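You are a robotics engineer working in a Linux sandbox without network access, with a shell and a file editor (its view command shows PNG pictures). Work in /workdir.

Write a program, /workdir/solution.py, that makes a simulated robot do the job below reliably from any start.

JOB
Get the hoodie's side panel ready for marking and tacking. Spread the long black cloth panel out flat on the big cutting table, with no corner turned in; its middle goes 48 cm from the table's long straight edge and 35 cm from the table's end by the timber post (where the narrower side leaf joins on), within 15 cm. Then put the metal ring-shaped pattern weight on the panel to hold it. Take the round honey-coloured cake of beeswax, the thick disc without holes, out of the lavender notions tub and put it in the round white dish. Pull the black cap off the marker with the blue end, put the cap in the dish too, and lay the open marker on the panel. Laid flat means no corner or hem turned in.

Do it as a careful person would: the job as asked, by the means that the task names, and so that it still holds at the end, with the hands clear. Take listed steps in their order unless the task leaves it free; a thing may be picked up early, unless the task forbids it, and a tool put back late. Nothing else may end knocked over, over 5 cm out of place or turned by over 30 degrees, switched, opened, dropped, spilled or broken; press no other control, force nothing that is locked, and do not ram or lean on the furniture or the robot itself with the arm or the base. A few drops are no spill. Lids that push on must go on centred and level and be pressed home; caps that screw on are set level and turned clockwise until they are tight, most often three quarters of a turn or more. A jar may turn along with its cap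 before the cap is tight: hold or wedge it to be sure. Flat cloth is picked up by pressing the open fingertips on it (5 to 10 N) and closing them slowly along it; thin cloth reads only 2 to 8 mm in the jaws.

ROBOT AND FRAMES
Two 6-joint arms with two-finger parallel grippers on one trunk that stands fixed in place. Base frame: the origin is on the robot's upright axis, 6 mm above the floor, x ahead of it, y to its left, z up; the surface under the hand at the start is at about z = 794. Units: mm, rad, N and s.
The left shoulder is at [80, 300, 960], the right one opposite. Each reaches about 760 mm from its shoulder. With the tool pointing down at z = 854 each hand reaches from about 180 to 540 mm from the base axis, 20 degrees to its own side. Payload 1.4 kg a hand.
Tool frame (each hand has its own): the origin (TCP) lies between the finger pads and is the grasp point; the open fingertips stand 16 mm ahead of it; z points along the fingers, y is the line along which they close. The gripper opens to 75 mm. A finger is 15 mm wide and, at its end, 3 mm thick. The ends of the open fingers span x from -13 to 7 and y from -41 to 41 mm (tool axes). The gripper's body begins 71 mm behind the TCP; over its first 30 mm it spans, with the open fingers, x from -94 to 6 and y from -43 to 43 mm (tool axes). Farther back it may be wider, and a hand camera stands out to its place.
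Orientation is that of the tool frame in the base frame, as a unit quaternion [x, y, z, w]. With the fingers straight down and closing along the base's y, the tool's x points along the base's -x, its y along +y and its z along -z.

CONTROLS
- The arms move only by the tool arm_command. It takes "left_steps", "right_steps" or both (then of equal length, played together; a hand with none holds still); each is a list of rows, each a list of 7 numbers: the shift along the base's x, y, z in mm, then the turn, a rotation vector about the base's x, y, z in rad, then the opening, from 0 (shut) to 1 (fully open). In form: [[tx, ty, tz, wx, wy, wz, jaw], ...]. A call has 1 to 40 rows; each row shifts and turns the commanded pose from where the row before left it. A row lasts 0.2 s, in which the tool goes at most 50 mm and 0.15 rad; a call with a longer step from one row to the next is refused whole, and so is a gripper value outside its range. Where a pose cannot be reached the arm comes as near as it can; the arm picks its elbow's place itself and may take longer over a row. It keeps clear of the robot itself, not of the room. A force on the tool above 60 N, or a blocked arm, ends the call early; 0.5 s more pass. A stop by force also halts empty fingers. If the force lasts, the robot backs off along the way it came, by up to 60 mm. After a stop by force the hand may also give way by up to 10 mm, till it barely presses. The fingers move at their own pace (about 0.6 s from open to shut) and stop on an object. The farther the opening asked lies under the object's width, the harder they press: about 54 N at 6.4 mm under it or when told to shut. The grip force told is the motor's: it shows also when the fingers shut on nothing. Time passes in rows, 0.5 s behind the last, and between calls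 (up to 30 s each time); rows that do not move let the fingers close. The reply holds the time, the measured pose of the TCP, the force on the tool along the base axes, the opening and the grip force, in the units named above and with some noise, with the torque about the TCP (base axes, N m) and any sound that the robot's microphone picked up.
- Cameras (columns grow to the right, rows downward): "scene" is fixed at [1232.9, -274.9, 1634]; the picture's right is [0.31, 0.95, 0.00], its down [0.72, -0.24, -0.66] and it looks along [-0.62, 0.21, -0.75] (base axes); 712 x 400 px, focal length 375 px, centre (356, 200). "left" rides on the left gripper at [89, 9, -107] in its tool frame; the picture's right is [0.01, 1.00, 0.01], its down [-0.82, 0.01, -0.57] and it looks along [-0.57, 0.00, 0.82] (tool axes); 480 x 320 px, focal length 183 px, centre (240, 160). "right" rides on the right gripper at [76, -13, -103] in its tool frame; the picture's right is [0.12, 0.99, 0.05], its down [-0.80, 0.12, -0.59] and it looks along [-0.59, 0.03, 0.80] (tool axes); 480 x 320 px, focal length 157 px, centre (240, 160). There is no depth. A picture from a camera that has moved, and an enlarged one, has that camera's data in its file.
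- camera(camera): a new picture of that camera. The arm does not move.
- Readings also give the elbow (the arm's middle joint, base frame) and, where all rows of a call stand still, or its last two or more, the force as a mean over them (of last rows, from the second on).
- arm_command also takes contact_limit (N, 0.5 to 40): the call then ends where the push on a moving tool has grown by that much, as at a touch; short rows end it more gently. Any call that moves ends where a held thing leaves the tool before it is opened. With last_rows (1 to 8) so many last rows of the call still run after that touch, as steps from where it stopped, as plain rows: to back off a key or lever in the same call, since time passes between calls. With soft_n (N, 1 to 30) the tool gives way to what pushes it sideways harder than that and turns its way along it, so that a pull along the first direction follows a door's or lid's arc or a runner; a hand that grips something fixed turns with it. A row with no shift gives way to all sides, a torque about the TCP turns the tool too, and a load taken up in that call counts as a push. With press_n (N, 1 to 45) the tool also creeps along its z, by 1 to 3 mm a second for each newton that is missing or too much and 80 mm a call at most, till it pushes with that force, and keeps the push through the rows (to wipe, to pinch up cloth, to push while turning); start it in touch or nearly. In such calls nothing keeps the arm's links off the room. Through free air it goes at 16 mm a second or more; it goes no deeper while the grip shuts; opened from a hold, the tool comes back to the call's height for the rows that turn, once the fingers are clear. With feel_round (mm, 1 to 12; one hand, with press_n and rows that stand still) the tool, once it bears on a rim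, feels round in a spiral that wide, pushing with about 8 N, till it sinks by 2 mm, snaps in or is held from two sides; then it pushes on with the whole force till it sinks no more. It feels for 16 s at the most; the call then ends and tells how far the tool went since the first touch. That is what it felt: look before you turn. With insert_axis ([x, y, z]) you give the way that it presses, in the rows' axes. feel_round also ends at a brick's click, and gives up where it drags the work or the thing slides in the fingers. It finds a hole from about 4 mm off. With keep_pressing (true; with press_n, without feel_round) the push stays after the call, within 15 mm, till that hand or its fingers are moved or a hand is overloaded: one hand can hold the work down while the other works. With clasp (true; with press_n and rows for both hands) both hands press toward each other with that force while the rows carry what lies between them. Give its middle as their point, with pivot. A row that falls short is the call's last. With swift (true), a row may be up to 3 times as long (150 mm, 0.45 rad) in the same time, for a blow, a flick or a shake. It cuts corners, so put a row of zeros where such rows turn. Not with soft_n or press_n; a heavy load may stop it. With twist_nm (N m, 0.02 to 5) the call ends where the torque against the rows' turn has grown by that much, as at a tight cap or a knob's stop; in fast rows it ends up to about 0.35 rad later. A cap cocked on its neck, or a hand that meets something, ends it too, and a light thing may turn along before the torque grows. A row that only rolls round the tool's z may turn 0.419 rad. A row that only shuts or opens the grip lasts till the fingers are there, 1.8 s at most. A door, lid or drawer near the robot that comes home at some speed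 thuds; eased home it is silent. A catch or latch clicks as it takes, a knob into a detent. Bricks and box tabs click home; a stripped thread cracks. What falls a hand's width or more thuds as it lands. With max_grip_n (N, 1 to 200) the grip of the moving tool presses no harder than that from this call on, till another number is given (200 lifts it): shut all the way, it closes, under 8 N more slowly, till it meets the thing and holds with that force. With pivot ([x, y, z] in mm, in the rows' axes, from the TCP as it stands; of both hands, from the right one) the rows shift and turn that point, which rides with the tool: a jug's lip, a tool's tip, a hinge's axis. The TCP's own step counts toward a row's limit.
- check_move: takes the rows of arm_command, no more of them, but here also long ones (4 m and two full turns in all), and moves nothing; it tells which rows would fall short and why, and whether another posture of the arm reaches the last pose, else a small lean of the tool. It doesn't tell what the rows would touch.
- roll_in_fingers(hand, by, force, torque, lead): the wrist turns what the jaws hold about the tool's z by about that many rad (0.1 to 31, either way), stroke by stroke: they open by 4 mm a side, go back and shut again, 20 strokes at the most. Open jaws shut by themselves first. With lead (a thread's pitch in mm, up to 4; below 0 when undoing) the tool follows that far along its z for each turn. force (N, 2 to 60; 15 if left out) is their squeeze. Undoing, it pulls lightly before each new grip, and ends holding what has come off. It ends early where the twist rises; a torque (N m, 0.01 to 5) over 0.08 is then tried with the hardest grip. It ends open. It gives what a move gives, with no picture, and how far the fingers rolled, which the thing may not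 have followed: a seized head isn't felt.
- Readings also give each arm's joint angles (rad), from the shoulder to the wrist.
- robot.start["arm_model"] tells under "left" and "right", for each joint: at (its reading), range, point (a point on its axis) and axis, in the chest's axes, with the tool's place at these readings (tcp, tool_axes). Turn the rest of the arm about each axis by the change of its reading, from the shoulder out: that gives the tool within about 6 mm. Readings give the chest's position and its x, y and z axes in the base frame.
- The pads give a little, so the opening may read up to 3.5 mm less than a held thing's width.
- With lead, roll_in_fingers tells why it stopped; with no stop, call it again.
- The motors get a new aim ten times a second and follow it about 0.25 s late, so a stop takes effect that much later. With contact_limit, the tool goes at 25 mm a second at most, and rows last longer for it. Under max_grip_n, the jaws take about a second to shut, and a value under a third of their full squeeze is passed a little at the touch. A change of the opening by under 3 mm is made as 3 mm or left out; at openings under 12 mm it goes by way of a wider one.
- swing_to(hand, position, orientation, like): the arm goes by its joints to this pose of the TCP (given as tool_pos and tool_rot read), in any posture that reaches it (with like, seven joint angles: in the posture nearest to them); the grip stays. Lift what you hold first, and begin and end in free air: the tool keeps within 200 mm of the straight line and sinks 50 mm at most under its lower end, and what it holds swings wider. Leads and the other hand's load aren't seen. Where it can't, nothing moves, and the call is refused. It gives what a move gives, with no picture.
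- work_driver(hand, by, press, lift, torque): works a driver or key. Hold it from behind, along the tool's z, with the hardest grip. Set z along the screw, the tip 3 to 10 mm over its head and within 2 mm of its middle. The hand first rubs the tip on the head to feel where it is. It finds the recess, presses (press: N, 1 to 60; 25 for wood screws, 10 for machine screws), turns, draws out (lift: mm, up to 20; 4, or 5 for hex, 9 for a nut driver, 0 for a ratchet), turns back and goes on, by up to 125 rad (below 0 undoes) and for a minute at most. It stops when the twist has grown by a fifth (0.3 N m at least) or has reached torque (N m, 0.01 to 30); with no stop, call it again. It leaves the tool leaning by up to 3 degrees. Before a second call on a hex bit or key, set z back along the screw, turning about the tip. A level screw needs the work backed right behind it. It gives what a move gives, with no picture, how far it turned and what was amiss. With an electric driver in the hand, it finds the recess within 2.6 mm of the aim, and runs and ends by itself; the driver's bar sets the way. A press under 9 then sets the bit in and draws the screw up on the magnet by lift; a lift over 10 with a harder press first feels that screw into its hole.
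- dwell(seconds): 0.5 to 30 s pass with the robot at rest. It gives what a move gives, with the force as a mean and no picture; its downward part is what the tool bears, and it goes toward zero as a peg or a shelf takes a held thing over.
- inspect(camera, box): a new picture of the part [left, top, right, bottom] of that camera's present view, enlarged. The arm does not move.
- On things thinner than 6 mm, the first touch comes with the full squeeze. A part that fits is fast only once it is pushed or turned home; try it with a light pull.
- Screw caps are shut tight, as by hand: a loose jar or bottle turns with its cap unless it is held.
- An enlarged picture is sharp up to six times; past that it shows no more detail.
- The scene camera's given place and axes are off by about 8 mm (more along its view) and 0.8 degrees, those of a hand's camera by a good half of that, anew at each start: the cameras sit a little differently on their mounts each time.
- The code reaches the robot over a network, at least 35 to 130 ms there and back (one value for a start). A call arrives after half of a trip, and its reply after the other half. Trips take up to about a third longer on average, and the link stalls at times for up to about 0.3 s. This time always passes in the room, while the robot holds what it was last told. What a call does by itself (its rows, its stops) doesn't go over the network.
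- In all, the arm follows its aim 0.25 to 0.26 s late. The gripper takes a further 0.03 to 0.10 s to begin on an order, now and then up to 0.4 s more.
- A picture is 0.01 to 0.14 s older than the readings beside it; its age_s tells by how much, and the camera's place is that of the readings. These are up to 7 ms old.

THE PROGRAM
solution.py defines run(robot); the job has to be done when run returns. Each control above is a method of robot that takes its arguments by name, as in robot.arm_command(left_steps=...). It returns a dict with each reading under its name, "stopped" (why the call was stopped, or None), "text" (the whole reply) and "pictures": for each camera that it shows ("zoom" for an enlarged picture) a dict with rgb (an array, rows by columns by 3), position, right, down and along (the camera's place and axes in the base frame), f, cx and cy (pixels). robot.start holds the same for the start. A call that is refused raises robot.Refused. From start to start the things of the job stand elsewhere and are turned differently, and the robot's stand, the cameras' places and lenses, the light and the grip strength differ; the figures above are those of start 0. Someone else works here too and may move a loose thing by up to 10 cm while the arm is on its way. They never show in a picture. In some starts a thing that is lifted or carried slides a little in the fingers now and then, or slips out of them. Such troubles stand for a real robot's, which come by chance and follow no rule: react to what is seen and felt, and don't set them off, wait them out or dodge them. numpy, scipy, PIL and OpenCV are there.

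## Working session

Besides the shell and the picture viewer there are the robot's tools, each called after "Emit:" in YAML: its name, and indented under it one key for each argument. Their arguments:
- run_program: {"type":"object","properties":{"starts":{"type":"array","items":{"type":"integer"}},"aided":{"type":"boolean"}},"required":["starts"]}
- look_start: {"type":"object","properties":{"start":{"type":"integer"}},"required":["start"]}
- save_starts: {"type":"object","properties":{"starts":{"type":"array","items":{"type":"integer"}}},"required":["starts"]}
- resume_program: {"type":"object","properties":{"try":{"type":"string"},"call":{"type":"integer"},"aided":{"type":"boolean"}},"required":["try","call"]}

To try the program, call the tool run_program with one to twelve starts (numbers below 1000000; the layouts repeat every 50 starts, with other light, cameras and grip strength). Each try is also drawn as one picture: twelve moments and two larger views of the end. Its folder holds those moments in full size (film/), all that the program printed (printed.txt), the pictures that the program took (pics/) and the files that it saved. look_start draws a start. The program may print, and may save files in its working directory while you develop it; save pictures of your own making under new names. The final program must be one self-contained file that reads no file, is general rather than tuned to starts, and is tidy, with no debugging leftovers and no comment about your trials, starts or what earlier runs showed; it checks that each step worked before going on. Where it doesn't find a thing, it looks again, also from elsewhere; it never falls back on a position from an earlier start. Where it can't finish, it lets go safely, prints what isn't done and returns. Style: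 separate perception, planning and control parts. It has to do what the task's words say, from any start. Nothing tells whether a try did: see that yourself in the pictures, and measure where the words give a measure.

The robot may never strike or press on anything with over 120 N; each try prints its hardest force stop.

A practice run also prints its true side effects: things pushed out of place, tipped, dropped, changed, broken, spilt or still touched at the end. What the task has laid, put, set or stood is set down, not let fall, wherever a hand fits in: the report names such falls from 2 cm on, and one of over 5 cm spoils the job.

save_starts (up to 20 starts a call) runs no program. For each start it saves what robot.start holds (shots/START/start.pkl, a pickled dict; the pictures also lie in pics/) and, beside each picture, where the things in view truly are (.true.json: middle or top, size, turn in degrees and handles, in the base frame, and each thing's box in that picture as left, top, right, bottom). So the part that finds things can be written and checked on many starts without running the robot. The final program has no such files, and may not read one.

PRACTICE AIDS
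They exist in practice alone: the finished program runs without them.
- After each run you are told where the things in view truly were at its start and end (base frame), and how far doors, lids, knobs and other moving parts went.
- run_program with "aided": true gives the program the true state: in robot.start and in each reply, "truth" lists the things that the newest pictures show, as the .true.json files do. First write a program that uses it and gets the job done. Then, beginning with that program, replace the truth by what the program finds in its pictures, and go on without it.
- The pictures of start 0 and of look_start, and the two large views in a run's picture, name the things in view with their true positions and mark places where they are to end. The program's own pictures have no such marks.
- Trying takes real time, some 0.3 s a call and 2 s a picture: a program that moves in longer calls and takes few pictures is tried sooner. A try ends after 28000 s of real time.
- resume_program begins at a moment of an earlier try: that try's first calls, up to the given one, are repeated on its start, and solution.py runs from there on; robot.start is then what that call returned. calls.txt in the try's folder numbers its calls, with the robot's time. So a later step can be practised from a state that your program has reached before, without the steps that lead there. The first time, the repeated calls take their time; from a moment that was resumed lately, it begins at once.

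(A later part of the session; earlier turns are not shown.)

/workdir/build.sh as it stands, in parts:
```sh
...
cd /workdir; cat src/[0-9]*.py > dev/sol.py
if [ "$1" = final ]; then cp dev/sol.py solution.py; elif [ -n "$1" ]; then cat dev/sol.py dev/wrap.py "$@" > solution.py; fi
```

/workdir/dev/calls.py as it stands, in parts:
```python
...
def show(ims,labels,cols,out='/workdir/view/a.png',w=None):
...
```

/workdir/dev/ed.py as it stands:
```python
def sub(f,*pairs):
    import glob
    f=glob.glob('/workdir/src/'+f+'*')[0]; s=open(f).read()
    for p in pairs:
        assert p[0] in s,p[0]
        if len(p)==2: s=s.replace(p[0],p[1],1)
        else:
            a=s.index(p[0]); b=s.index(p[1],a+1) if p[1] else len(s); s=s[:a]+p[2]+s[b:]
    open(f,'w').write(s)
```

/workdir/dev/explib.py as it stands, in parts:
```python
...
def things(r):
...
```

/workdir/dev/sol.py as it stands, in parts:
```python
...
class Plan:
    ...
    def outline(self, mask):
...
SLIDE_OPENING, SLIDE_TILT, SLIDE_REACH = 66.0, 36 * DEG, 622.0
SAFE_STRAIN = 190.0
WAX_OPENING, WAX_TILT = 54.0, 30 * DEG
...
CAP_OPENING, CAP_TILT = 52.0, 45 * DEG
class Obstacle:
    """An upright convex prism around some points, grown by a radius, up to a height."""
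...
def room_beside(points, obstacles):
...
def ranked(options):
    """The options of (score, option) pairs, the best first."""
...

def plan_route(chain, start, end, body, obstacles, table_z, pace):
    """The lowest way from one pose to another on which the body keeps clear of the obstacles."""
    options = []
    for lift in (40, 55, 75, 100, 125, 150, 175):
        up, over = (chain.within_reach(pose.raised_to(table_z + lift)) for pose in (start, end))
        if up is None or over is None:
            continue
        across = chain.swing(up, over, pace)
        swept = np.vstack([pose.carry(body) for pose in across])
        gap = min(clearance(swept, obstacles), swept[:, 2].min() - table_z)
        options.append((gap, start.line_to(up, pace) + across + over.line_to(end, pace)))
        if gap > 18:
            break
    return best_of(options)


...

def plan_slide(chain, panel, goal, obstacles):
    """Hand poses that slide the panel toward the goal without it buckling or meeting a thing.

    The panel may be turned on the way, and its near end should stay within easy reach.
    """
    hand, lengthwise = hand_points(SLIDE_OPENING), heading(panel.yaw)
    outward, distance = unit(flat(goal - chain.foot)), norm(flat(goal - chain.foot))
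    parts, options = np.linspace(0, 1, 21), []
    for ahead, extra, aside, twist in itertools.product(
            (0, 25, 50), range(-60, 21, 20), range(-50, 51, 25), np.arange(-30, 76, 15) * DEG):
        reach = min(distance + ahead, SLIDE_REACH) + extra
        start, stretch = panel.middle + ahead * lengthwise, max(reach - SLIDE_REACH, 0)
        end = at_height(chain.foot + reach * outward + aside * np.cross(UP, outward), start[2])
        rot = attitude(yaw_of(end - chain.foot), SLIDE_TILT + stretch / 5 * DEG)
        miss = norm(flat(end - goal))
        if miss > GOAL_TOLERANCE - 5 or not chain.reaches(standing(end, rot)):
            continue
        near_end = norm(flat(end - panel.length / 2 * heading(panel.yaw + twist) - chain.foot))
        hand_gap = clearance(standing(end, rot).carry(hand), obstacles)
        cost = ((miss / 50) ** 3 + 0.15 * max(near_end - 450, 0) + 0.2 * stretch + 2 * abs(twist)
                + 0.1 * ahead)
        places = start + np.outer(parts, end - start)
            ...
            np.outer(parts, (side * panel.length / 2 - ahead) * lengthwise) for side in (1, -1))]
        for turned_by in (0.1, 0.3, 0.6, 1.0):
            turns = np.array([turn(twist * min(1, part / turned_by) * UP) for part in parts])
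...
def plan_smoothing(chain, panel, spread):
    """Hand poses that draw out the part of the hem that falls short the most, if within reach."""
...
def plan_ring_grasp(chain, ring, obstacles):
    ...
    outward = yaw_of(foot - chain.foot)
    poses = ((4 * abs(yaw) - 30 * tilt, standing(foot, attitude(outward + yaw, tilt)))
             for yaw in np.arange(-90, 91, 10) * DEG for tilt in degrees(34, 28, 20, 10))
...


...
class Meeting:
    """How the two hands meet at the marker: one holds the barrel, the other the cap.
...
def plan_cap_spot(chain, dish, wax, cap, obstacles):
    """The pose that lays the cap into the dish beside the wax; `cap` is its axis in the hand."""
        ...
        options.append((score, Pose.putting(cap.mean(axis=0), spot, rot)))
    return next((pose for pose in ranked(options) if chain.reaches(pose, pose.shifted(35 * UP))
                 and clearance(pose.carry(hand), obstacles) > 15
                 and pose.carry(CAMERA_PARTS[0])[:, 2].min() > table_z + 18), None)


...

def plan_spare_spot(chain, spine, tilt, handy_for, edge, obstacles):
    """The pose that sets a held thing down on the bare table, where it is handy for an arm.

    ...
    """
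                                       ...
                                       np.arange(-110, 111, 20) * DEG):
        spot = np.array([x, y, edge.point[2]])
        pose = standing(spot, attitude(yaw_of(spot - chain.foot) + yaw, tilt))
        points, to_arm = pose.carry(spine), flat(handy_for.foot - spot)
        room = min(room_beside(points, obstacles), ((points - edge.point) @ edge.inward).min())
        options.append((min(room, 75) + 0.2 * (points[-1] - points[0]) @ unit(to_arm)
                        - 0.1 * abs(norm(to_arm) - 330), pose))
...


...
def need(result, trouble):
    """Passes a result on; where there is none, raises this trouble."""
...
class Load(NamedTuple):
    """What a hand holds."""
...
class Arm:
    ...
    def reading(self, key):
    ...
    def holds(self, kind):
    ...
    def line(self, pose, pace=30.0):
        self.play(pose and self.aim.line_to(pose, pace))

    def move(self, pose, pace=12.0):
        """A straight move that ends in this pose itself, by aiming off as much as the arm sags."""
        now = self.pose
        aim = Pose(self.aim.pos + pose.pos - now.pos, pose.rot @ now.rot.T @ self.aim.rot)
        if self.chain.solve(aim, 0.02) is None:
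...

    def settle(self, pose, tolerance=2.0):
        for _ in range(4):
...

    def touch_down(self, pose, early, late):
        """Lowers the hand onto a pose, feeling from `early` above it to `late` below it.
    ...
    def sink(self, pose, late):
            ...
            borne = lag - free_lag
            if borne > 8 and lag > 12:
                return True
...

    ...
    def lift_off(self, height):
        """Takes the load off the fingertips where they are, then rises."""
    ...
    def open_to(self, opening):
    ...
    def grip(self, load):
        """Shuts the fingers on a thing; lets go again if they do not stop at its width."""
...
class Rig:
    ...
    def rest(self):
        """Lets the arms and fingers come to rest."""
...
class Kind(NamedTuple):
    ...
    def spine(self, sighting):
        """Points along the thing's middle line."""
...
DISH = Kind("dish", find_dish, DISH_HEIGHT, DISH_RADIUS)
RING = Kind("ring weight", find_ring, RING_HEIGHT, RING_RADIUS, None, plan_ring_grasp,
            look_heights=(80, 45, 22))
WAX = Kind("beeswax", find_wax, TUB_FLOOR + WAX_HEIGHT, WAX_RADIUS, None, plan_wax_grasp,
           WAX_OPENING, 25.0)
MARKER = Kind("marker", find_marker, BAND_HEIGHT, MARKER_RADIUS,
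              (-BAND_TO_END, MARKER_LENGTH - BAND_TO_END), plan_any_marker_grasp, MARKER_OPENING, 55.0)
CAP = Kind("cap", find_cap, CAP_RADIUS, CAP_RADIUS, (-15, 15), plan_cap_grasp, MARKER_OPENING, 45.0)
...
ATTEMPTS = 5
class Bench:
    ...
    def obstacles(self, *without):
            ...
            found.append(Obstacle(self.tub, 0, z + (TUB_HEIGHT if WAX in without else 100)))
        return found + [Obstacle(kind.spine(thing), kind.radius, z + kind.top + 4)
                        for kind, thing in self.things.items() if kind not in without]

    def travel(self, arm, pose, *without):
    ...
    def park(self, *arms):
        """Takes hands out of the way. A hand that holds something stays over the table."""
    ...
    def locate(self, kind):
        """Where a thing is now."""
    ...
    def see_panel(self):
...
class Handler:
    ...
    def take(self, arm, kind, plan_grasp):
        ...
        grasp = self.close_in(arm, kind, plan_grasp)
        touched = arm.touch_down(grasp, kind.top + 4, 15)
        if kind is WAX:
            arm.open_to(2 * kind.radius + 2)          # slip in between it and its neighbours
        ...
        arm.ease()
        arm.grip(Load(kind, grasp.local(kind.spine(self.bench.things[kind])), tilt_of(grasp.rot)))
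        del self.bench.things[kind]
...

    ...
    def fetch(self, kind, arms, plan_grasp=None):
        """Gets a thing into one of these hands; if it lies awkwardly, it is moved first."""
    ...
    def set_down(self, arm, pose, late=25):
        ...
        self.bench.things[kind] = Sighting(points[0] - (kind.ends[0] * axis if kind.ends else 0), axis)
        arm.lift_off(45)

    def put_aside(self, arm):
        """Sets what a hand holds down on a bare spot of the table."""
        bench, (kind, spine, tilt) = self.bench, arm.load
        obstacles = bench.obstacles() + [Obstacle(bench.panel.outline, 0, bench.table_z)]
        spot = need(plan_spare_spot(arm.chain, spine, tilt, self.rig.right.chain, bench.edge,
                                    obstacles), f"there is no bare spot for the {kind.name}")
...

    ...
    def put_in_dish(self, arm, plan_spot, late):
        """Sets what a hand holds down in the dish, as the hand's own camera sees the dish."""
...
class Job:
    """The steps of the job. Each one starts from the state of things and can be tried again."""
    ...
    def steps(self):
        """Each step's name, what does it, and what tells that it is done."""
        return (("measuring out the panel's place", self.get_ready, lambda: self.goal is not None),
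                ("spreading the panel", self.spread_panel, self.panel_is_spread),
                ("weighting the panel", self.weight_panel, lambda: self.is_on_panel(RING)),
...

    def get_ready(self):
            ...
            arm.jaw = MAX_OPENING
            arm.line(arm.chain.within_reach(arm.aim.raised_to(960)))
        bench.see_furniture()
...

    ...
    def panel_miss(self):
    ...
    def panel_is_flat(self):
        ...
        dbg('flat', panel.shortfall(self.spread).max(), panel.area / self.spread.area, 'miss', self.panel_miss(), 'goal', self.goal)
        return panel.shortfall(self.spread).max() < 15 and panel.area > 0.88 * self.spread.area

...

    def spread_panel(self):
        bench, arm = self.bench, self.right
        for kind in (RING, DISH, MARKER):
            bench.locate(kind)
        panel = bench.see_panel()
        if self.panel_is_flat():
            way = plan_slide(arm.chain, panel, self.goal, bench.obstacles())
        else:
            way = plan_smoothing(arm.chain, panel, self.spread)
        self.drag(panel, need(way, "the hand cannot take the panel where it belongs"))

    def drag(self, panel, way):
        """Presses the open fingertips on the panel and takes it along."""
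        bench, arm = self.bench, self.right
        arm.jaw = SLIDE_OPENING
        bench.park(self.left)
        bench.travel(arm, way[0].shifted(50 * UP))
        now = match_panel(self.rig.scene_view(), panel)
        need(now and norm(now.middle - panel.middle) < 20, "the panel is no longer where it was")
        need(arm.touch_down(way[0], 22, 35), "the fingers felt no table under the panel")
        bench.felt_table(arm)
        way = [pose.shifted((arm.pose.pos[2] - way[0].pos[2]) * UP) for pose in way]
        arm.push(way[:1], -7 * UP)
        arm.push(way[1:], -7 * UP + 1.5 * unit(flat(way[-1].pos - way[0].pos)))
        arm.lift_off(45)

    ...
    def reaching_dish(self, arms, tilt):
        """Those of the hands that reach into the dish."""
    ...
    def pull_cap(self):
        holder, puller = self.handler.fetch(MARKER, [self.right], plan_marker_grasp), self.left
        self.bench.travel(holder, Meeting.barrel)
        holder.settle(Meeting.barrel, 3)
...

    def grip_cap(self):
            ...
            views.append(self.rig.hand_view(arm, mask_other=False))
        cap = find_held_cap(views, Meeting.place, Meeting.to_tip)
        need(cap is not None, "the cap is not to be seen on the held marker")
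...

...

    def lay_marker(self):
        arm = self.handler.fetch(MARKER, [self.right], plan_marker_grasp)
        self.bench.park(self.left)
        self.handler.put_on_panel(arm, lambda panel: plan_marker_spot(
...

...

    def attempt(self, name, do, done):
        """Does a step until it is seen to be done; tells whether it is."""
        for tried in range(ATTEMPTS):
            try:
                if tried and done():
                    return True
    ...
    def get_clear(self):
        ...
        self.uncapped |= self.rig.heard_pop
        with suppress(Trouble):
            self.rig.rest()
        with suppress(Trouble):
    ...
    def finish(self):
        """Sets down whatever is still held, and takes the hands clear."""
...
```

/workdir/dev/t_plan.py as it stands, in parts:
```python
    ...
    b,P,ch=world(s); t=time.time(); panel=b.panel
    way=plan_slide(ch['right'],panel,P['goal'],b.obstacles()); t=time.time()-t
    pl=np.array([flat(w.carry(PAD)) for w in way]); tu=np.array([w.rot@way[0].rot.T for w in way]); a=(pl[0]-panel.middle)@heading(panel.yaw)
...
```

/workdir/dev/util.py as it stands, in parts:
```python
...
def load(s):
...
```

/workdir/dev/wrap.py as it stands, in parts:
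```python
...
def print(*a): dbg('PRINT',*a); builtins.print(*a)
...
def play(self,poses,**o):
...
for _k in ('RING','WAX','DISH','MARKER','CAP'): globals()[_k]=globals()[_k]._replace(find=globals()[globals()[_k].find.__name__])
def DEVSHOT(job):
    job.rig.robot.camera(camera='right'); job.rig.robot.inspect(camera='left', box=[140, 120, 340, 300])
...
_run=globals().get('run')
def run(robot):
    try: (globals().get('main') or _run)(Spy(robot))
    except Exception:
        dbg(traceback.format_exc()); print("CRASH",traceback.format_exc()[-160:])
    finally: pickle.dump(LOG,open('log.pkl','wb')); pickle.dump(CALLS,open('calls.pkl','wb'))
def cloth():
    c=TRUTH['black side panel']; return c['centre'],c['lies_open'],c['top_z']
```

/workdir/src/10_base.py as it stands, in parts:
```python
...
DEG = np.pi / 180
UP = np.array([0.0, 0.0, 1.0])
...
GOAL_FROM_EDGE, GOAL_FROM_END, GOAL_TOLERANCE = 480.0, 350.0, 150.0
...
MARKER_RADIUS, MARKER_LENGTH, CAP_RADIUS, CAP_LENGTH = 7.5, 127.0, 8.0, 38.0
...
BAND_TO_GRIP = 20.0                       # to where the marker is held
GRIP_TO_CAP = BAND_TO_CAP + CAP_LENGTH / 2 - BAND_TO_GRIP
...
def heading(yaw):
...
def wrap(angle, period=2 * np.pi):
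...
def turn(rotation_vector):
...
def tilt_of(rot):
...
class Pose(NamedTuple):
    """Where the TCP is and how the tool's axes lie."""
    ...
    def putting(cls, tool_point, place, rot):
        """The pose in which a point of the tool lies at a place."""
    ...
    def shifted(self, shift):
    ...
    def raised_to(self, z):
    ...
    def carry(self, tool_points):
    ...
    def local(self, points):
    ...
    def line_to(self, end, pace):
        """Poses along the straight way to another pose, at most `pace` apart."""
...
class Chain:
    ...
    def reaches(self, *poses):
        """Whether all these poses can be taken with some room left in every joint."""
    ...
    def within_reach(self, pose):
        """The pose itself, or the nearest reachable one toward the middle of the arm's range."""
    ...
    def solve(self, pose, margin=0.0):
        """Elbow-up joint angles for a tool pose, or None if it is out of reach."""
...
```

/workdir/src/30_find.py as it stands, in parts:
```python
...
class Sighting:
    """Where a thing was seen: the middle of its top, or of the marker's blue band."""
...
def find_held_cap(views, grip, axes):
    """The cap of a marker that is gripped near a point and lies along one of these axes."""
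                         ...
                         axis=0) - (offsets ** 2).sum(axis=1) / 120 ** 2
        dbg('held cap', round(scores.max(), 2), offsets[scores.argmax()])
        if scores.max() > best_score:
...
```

View /workdir/view/a.png

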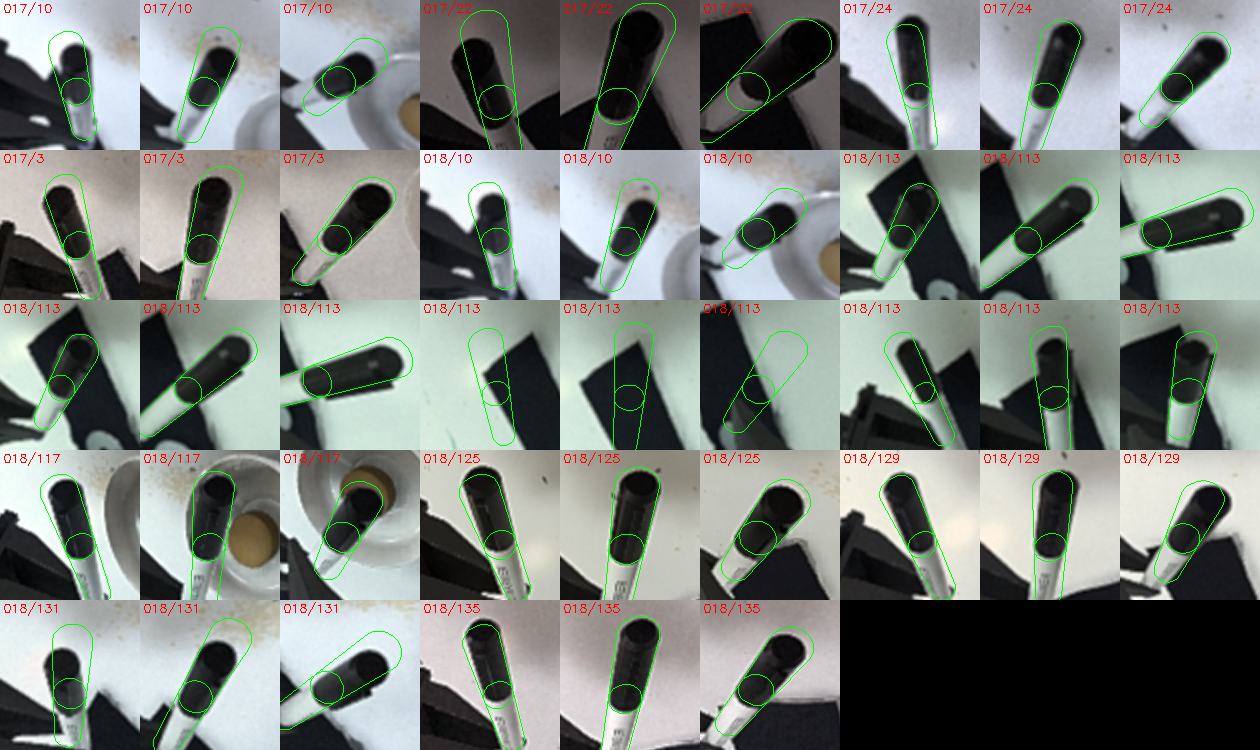

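```bash
cd /workdir && grep -H "held cap" runs/01[78]*/trace.txt | sed 's/runs.//; s/.trace.txt//' ; grep -H "find_camera_shift" runs/01[78]*/trace.txt | sed 's/runs.//; s/.trace.txt//' | grep -v None | awk 'NR%2==1'; cat > /tmp/a.py <<'E'
import sys; sys.path.insert(0,'dev')
from calls import *
ims=[];ls=[]
for d in sorted(glob.glob('runs/01[78]*')):
    L=pickle.load(open(d+'/log.pkl','rb'))
    for tag,r in L:
        if tag.startswith('DEVSHOT') and 'zoom' in r['pictures']:
            ims.append(r['pictures']['zoom']['rgb']); ls.append(d[5:]+f" f{L[0][1]['pictures']['left']['f']:.0f}")
show(ims,ls,6,w=210)
E
python3 /tmp/a.py
```

```text
017_start10:[187] held cap 0.6076311283149701 [18.  -7.5  0. ]
017_start22:[145] held cap 0.7274649680689604 [-3.   7.5  7.5]
017_start24:[141] held cap 0.7034363972994536 [-4.5 -9.   0. ]
017_start3:[144] held cap 0.8182452445242584 [6.  1.5 0. ]
018_start10:[168] held cap 0.6444507706452952 [ 19.5 -10.5   0. ]
018_start113:[163] held cap 0.43195315789181826 [ 39.  -45.  -34.5]
018_start113:[174] held cap 0.47392098625908635 [ 37.5 -45.  -34.5]
018_start113:[195] held cap 0.34812737080763095 [ 30. -45. -21.]
018_start113:[207] held cap 0.4691272503784134 [ -3.  -15.  -13.5]
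018_start117:[137] held cap 0.6831206723474491 [  0.  -13.5   4.5]
018_start125:[146] held cap 0.7522706242332239 [  7.5 -15.    4.5]
018_start129:[181] held cap 0.7520647079136017 [-1.5 -6.   9. ]
018_start131:[142] held cap 0.5973000343063082 [10.5  9.  -4.5]
018_start135:[143] held cap 0.7984239362041764 [ 0.  -7.5 -1.5]
017_start10:[9] find_camera_shift [ 8.6  4.3 -7.8]
017_start22:[11] find_camera_shift [ 1.2 -6.6  0.6]
017_start24:[15] find_camera_shift [-0.1  3.3  4.1]
017_start3:[19] find_camera_shift [-4.6  1.2  2.7]
018_start10:[18] find_camera_shift [ 8.3  4.7 -6.8]
018_start101:[12] find_camera_shift [-6.4 -3.9  7.8]
018_start113:[10] find_camera_shift [-6.7 -2.2  7.6]
018_start117:[10] find_camera_shift [0.5 1.  1.7]
018_start125:[14] find_camera_shift [-5.4  1.2 11.7]
018_start129:[10] find_camera_shift [ 1.6  0.9 -2.1]
018_start131:[10] find_camera_shift [ 7.4 -5.3 -6.6]
018_start135:[12] find_camera_shift [ 3.  -2.   1.4]
```

View /workdir/view/a.png

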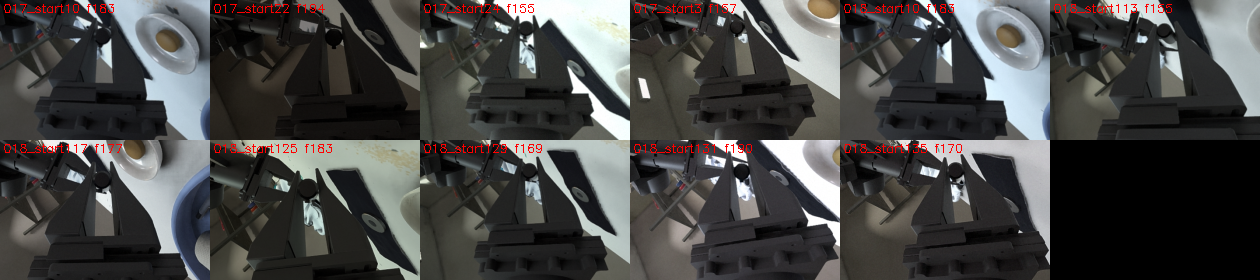

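```bash
cd /workdir && cat > /tmp/e.py <<'E'
import sys; sys.path.insert(0,'dev')
from ed import sub
sub('40',
('def plan_slide(chain, panel, goal, obstacles):','def plan_slide(chain, panel, goal, ahead, obstacles):'),
('''    The panel may be turned on the way, and its near end should stay within easy reach.
''','''    The fingers press on it so far `ahead` of its middle, and go to where that middle should end.
    The panel may be turned on the way, and its near end should stay within easy reach.
'''),
('''    for ahead, extra, aside, twist in itertools.product(''','''        end = at_height''','''    start = panel.middle + ahead * lengthwise
    shapes = [panel.outline[::8] - start,
              *(np.outer(parts, (side * panel.length / 2 - ahead) * lengthwise) for side in (1, -1))]
    for reach, aside, twist in itertools.product(
            min(distance, SLIDE_REACH) + np.arange(-60, 21, 20), range(-50, 51, 10),
            np.arange(-30, 76, 15) * DEG):
        stretch = max(reach - SLIDE_REACH, 0)
'''),
('''        cost = ((miss / 50)''','''        for turned_by in''','''        cost = (miss / 50) ** 3 + 0.15 * max(near_end - 450, 0) + 0.2 * stretch + 2 * abs(twist)
        places = start + np.outer(parts, end - start)
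'''),
('SAFE_STRAIN = 190.0','SLIDE_LEAD, SAFE_STRAIN = 45.0, 200.0'),
('''    return next((pose for pose in ranked(options) if chain.reaches(pose, pose.shifted(35 * UP))
''','''    return next((pose for pose in ranked(options)
                 if chain.reaches(pose.shifted(20 * heading(outward)), pose.shifted(35 * UP))
'''),
('''def plan_spare_spot(chain, spine, tilt, handy_for, edge, obstacles):''','''def plan_spare_spot(chain, spine, tilt, handy_for, table_z, obstacles):'''),
('np.array([x, y, edge.point[2]])','np.array([x, y, table_z])'),
('''        room = min(room_beside(points, obstacles), ((points - edge.point) @ edge.inward).min())
''','''        room = room_beside(points, obstacles)
'''),
('''def plan_route(''','''def levelled(grasp, thing):
    """A grasp, turned about a thing so that the hand truly stands as it was planned to."""
    if thing.up is None:
        return grasp
    return Pose.putting(grasp.local(thing.pos), thing.pos, turn(np.cross(UP, thing.up)) @ grasp.rot)


def plan_route('''))
sub('50',
('''        self.play(pose and self.aim.line_to(pose, pace))
''','''        """Takes the aim straight to a pose, or as near as the arm reaches."""
        if self.chain.solve(pose, 0.02) is None:
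            pose = self.chain.within_reach(pose)
        self.play(pose and self.aim.line_to(pose, pace))
'''),
('''        aim = Pose(self.aim.pos + pose.pos''','''    def settle''','''        self.line(Pose(self.aim.pos + pose.pos - now.pos, pose.rot @ now.rot.T @ self.aim.rot), pace)

'''),
('if borne > 8 and lag > 12:','if borne > 8 and lag > 12 or self.reading("wrist_force")[2] > 10:'))
sub('60',
('''        return found + [Obstacle(kind.spine(thing), kind.radius, z + kind.top + 4)
                        for kind, thing in self.things.items() if kind not in without]
''','''        return found + [self.obstacle(kind) for kind in self.things if kind not in without]

    def obstacle(self, kind):
        return Obstacle(kind.spine(self.things[kind]), kind.radius, self.table_z + kind.top + 4)
'''),
('''        touched = arm.touch_down(grasp, kind.top + 4, 15)
''','''        tilt = tilt_of(grasp.rot)
        if kind is RING:
            grasp = levelled(grasp, self.bench.things[kind])
        touched = arm.touch_down(grasp, kind.top + 4, 15)
'''),
(', tilt_of(grasp.rot)))',', tilt))'),
('''    def put_aside(self, arm):''','''    def put_aside(self, arm, keep_clear=None):'''),
('''        obstacles = bench.obstacles() + [Obstacle(bench.panel.outline, 0, bench.table_z)]
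''','''        keep_clear = bench.panel.outline if keep_clear is None else keep_clear
        obstacles = bench.obstacles() + [Obstacle(keep_clear, 0, bench.table_z)]
'''),
('self.rig.right.chain, bench.edge,','self.rig.right.chain, bench.table_z,'),
('arm.line(arm.chain.within_reach(arm.aim.raised_to(960)))','arm.line(arm.aim.raised_to(960))'),
('''        return (("measuring out the panel's place", self.get_ready, lambda: self.goal is not None),
                ("spreading''','''        return (("spreading'''),
('.max() < 15 and panel.area','.max() < 8 and panel.area'),
('''    def spread_panel(self):''','''    def drag(''','''    def spread_panel(self):
        """Draws the panel most of the way, smooths it if need be, and pushes it the rest."""
        self.bench.see_panel()
        if self.panel_miss() > GOAL_TOLERANCE + SLIDE_LEAD:
            self.slide(SLIDE_LEAD)
        for _ in range(2):
            if not self.panel_is_flat():
                self.drag(plan_smoothing(self.right.chain, self.bench.panel, self.spread))
        if self.panel_miss() > 0.6 * GOAL_TOLERANCE:
            self.slide(0.0)

    def slide(self, ahead):
        """Slides the panel toward its place, after taking away what lies in its way."""
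        bench, arm = self.bench, self.right
        for kind in (RING, DISH, MARKER):
            bench.locate(kind)
        way = plan_slide(arm.chain, bench.see_panel(), self.goal, ahead, bench.obstacles())
        need(way, "the hand cannot take the panel where it belongs")
        swept = np.vstack([pose.carry(way[0].local(bench.panel.outline)) for pose in way])
        for kind in (RING, MARKER):
            if bench.obstacle(kind).aside(swept[len(bench.panel.outline):]).min() < 3:
                self.handler.put_aside(self.handler.fetch(kind, [arm]), swept)
        self.drag(way)

'''),
('''    def drag(self, panel, way):''','''        arm.jaw = SLIDE''','''    def drag(self, way):
        """Presses the open fingertips on the panel and takes it along."""
        bench, arm, panel = self.bench, self.right, self.bench.panel
        need(way, "the hand does not reach that part of the panel")
        if arm.load:
            self.handler.put_aside(arm)
'''),
('''        arm.lift_off(45)

    def weight_panel''','''        arm.lift_off(45)
        bench.see_panel()

    def weight_panel'''),
('''        holder, puller = self.handler.fetch(MARKER, [self.right], plan_marker_grasp), self.left
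''','''        holder, puller = self.right, self.left
        if holder.holds(MARKER):
            self.handler.put_aside(holder)            # to take a fresh hold
        self.handler.fetch(MARKER, [holder], plan_marker_grasp)
'''),
('''        cap = find_held_cap(views, Meeting.place''','''    def lay_marker''','''        hinge = Meeting.barrel.rot[:, 1]
        axes = [turn(angle * hinge) @ Meeting.to_tip for angle in np.arange(-36, 37, 6) * DEG]
        cap = need(find_held_cap(views, Meeting.grip, axes),
                   "the cap is not to be seen on the held marker")
        grasp = Meeting.cap.shifted(cap.pos - Meeting.place)
        before = grasp.shifted(grasp.rot @ [-25, 0, -28])
        arm.move(before.shifted(35 * UP), 20)
        DEVSHOT(self)
        arm.move(before)
        DEVSHOT(self)
        arm.settle(grasp)
        DEVSHOT(self)
        if cap.axis @ Meeting.to_tip < np.cos(10 * DEG):      # it has swivelled: steer it back
            arm.open_to(2 * CAP_RADIUS + 10)
            arm.settle(grasp.shifted(GRIP_TO_CAP * (Meeting.to_tip - cap.axis)))
        arm.grip(self.load_of_puller(CAP, 0.0))
        DEVSHOT(self)

    @staticmethod
    def load_of_puller(kind, behind_cap):
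        sighting = Sighting(Meeting.place - behind_cap * Meeting.to_tip, Meeting.to_tip)
        return Load(kind, Meeting.cap.local(kind.spine(sighting)), CAP_TILT - 10 * DEG)

    def move_cap(self):
        bench = self.bench
        need(self.uncapped, "the cap is still on the marker")
        bench.park(self.right)
        wax, dish = bench.things.get(WAX), bench.things.get(DISH)
        wax_offset = wax.pos - dish.pos if wax and dish else 0
        arm = self.handler.fetch(CAP, self.reaching_dish([self.left, self.right], CAP_TILT))
        self.handler.put_in_dish(arm, lambda dish: plan_cap_spot(
            arm.chain, dish.pos, dish.pos + wax_offset, arm.load.spine,
            bench.obstacles(WAX, DISH)), -2)

'''),
('''    def lay_marker(self):
''','''    def lay_marker(self):
        need(self.uncapped, "the cap is still on the marker")
'''),
('''    def attempt(self, name, do, done):
        """Does a step until it is seen to be done; tells whether it is."""
        for tried in range(ATTEMPTS):
            try:
                if tried and done():''','''    def attempt(self, name, do, done, check_first=False):
        """Does a step until it is seen to be done; tells whether it is."""
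        for tried in range(ATTEMPTS):
            try:
                if (tried or check_first) and done():'''),
('''        with suppress(Trouble):
            if self.right.holds(MARKER) and not''','''        if self.left.holds(CAP) and not self.right.holds(MARKER) and not self.uncapped:
            self.left.load = self.load_of_puller(MARKER, BAND_TO_GRIP + GRIP_TO_CAP)
        with suppress(Trouble):
            if self.right.holds(MARKER) and not'''),
('''def run(robot):''',None,'''def run(robot):
    job = Job(robot)
    steps, done = job.steps(), []
    if job.attempt("measuring out the panel's place", job.get_ready, lambda: job.goal is not None):
        done = [step for step in steps if job.attempt(*step)]
        done = [step for step in done if job.attempt(*step, check_first=True)]
    job.finish()
    if len(done) < len(steps):
        print("Not done: " + ", ".join(step[0] for step in steps if step not in done))
'''))
s=open('dev/wrap.py').read(); a=s.index('def DEVSHOT'); b=s.index('_run=')
open('dev/wrap.py','w').write(s[:a]+"def DEVSHOT(job): job.rig.robot.camera(camera='left')\n"+s[b:])
E
python3 /tmp/e.py && sed -i "s/        dbg('held cap', round(scores.max(), 2), offsets\[scores.argmax()\])/        dbg('held cap', round(scores.max(), 2), offsets[scores.argmax()])/" src/30_find.py && ./build.sh dev/none.py && cd dev && sed -i "s/way=plan_slide(ch\['right'\],panel,P\['goal'\],b/way=plan_slide(ch['right'],panel,P['goal'],45,b/" t_plan.py && python3 t_plan.py 13 17 24
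```

```text
13 2.4s ahead 45 twist 30 dir 55 strain 186 16 gap 25 miss 88 dist 644 | ring [ 280. -150.] (34, 31, 0)
17 2.5s ahead 45 twist 60 dir 60 strain 190 201 gap 33 miss 64 dist 682 | ring [ 472. -423.] (34, -10, 25)
24 1.4s ahead 45 twist 45 dir 62 strain 189 39 gap 31 miss 175 dist 742 | ring [ 494. -192.] (34, 10, 24)
```

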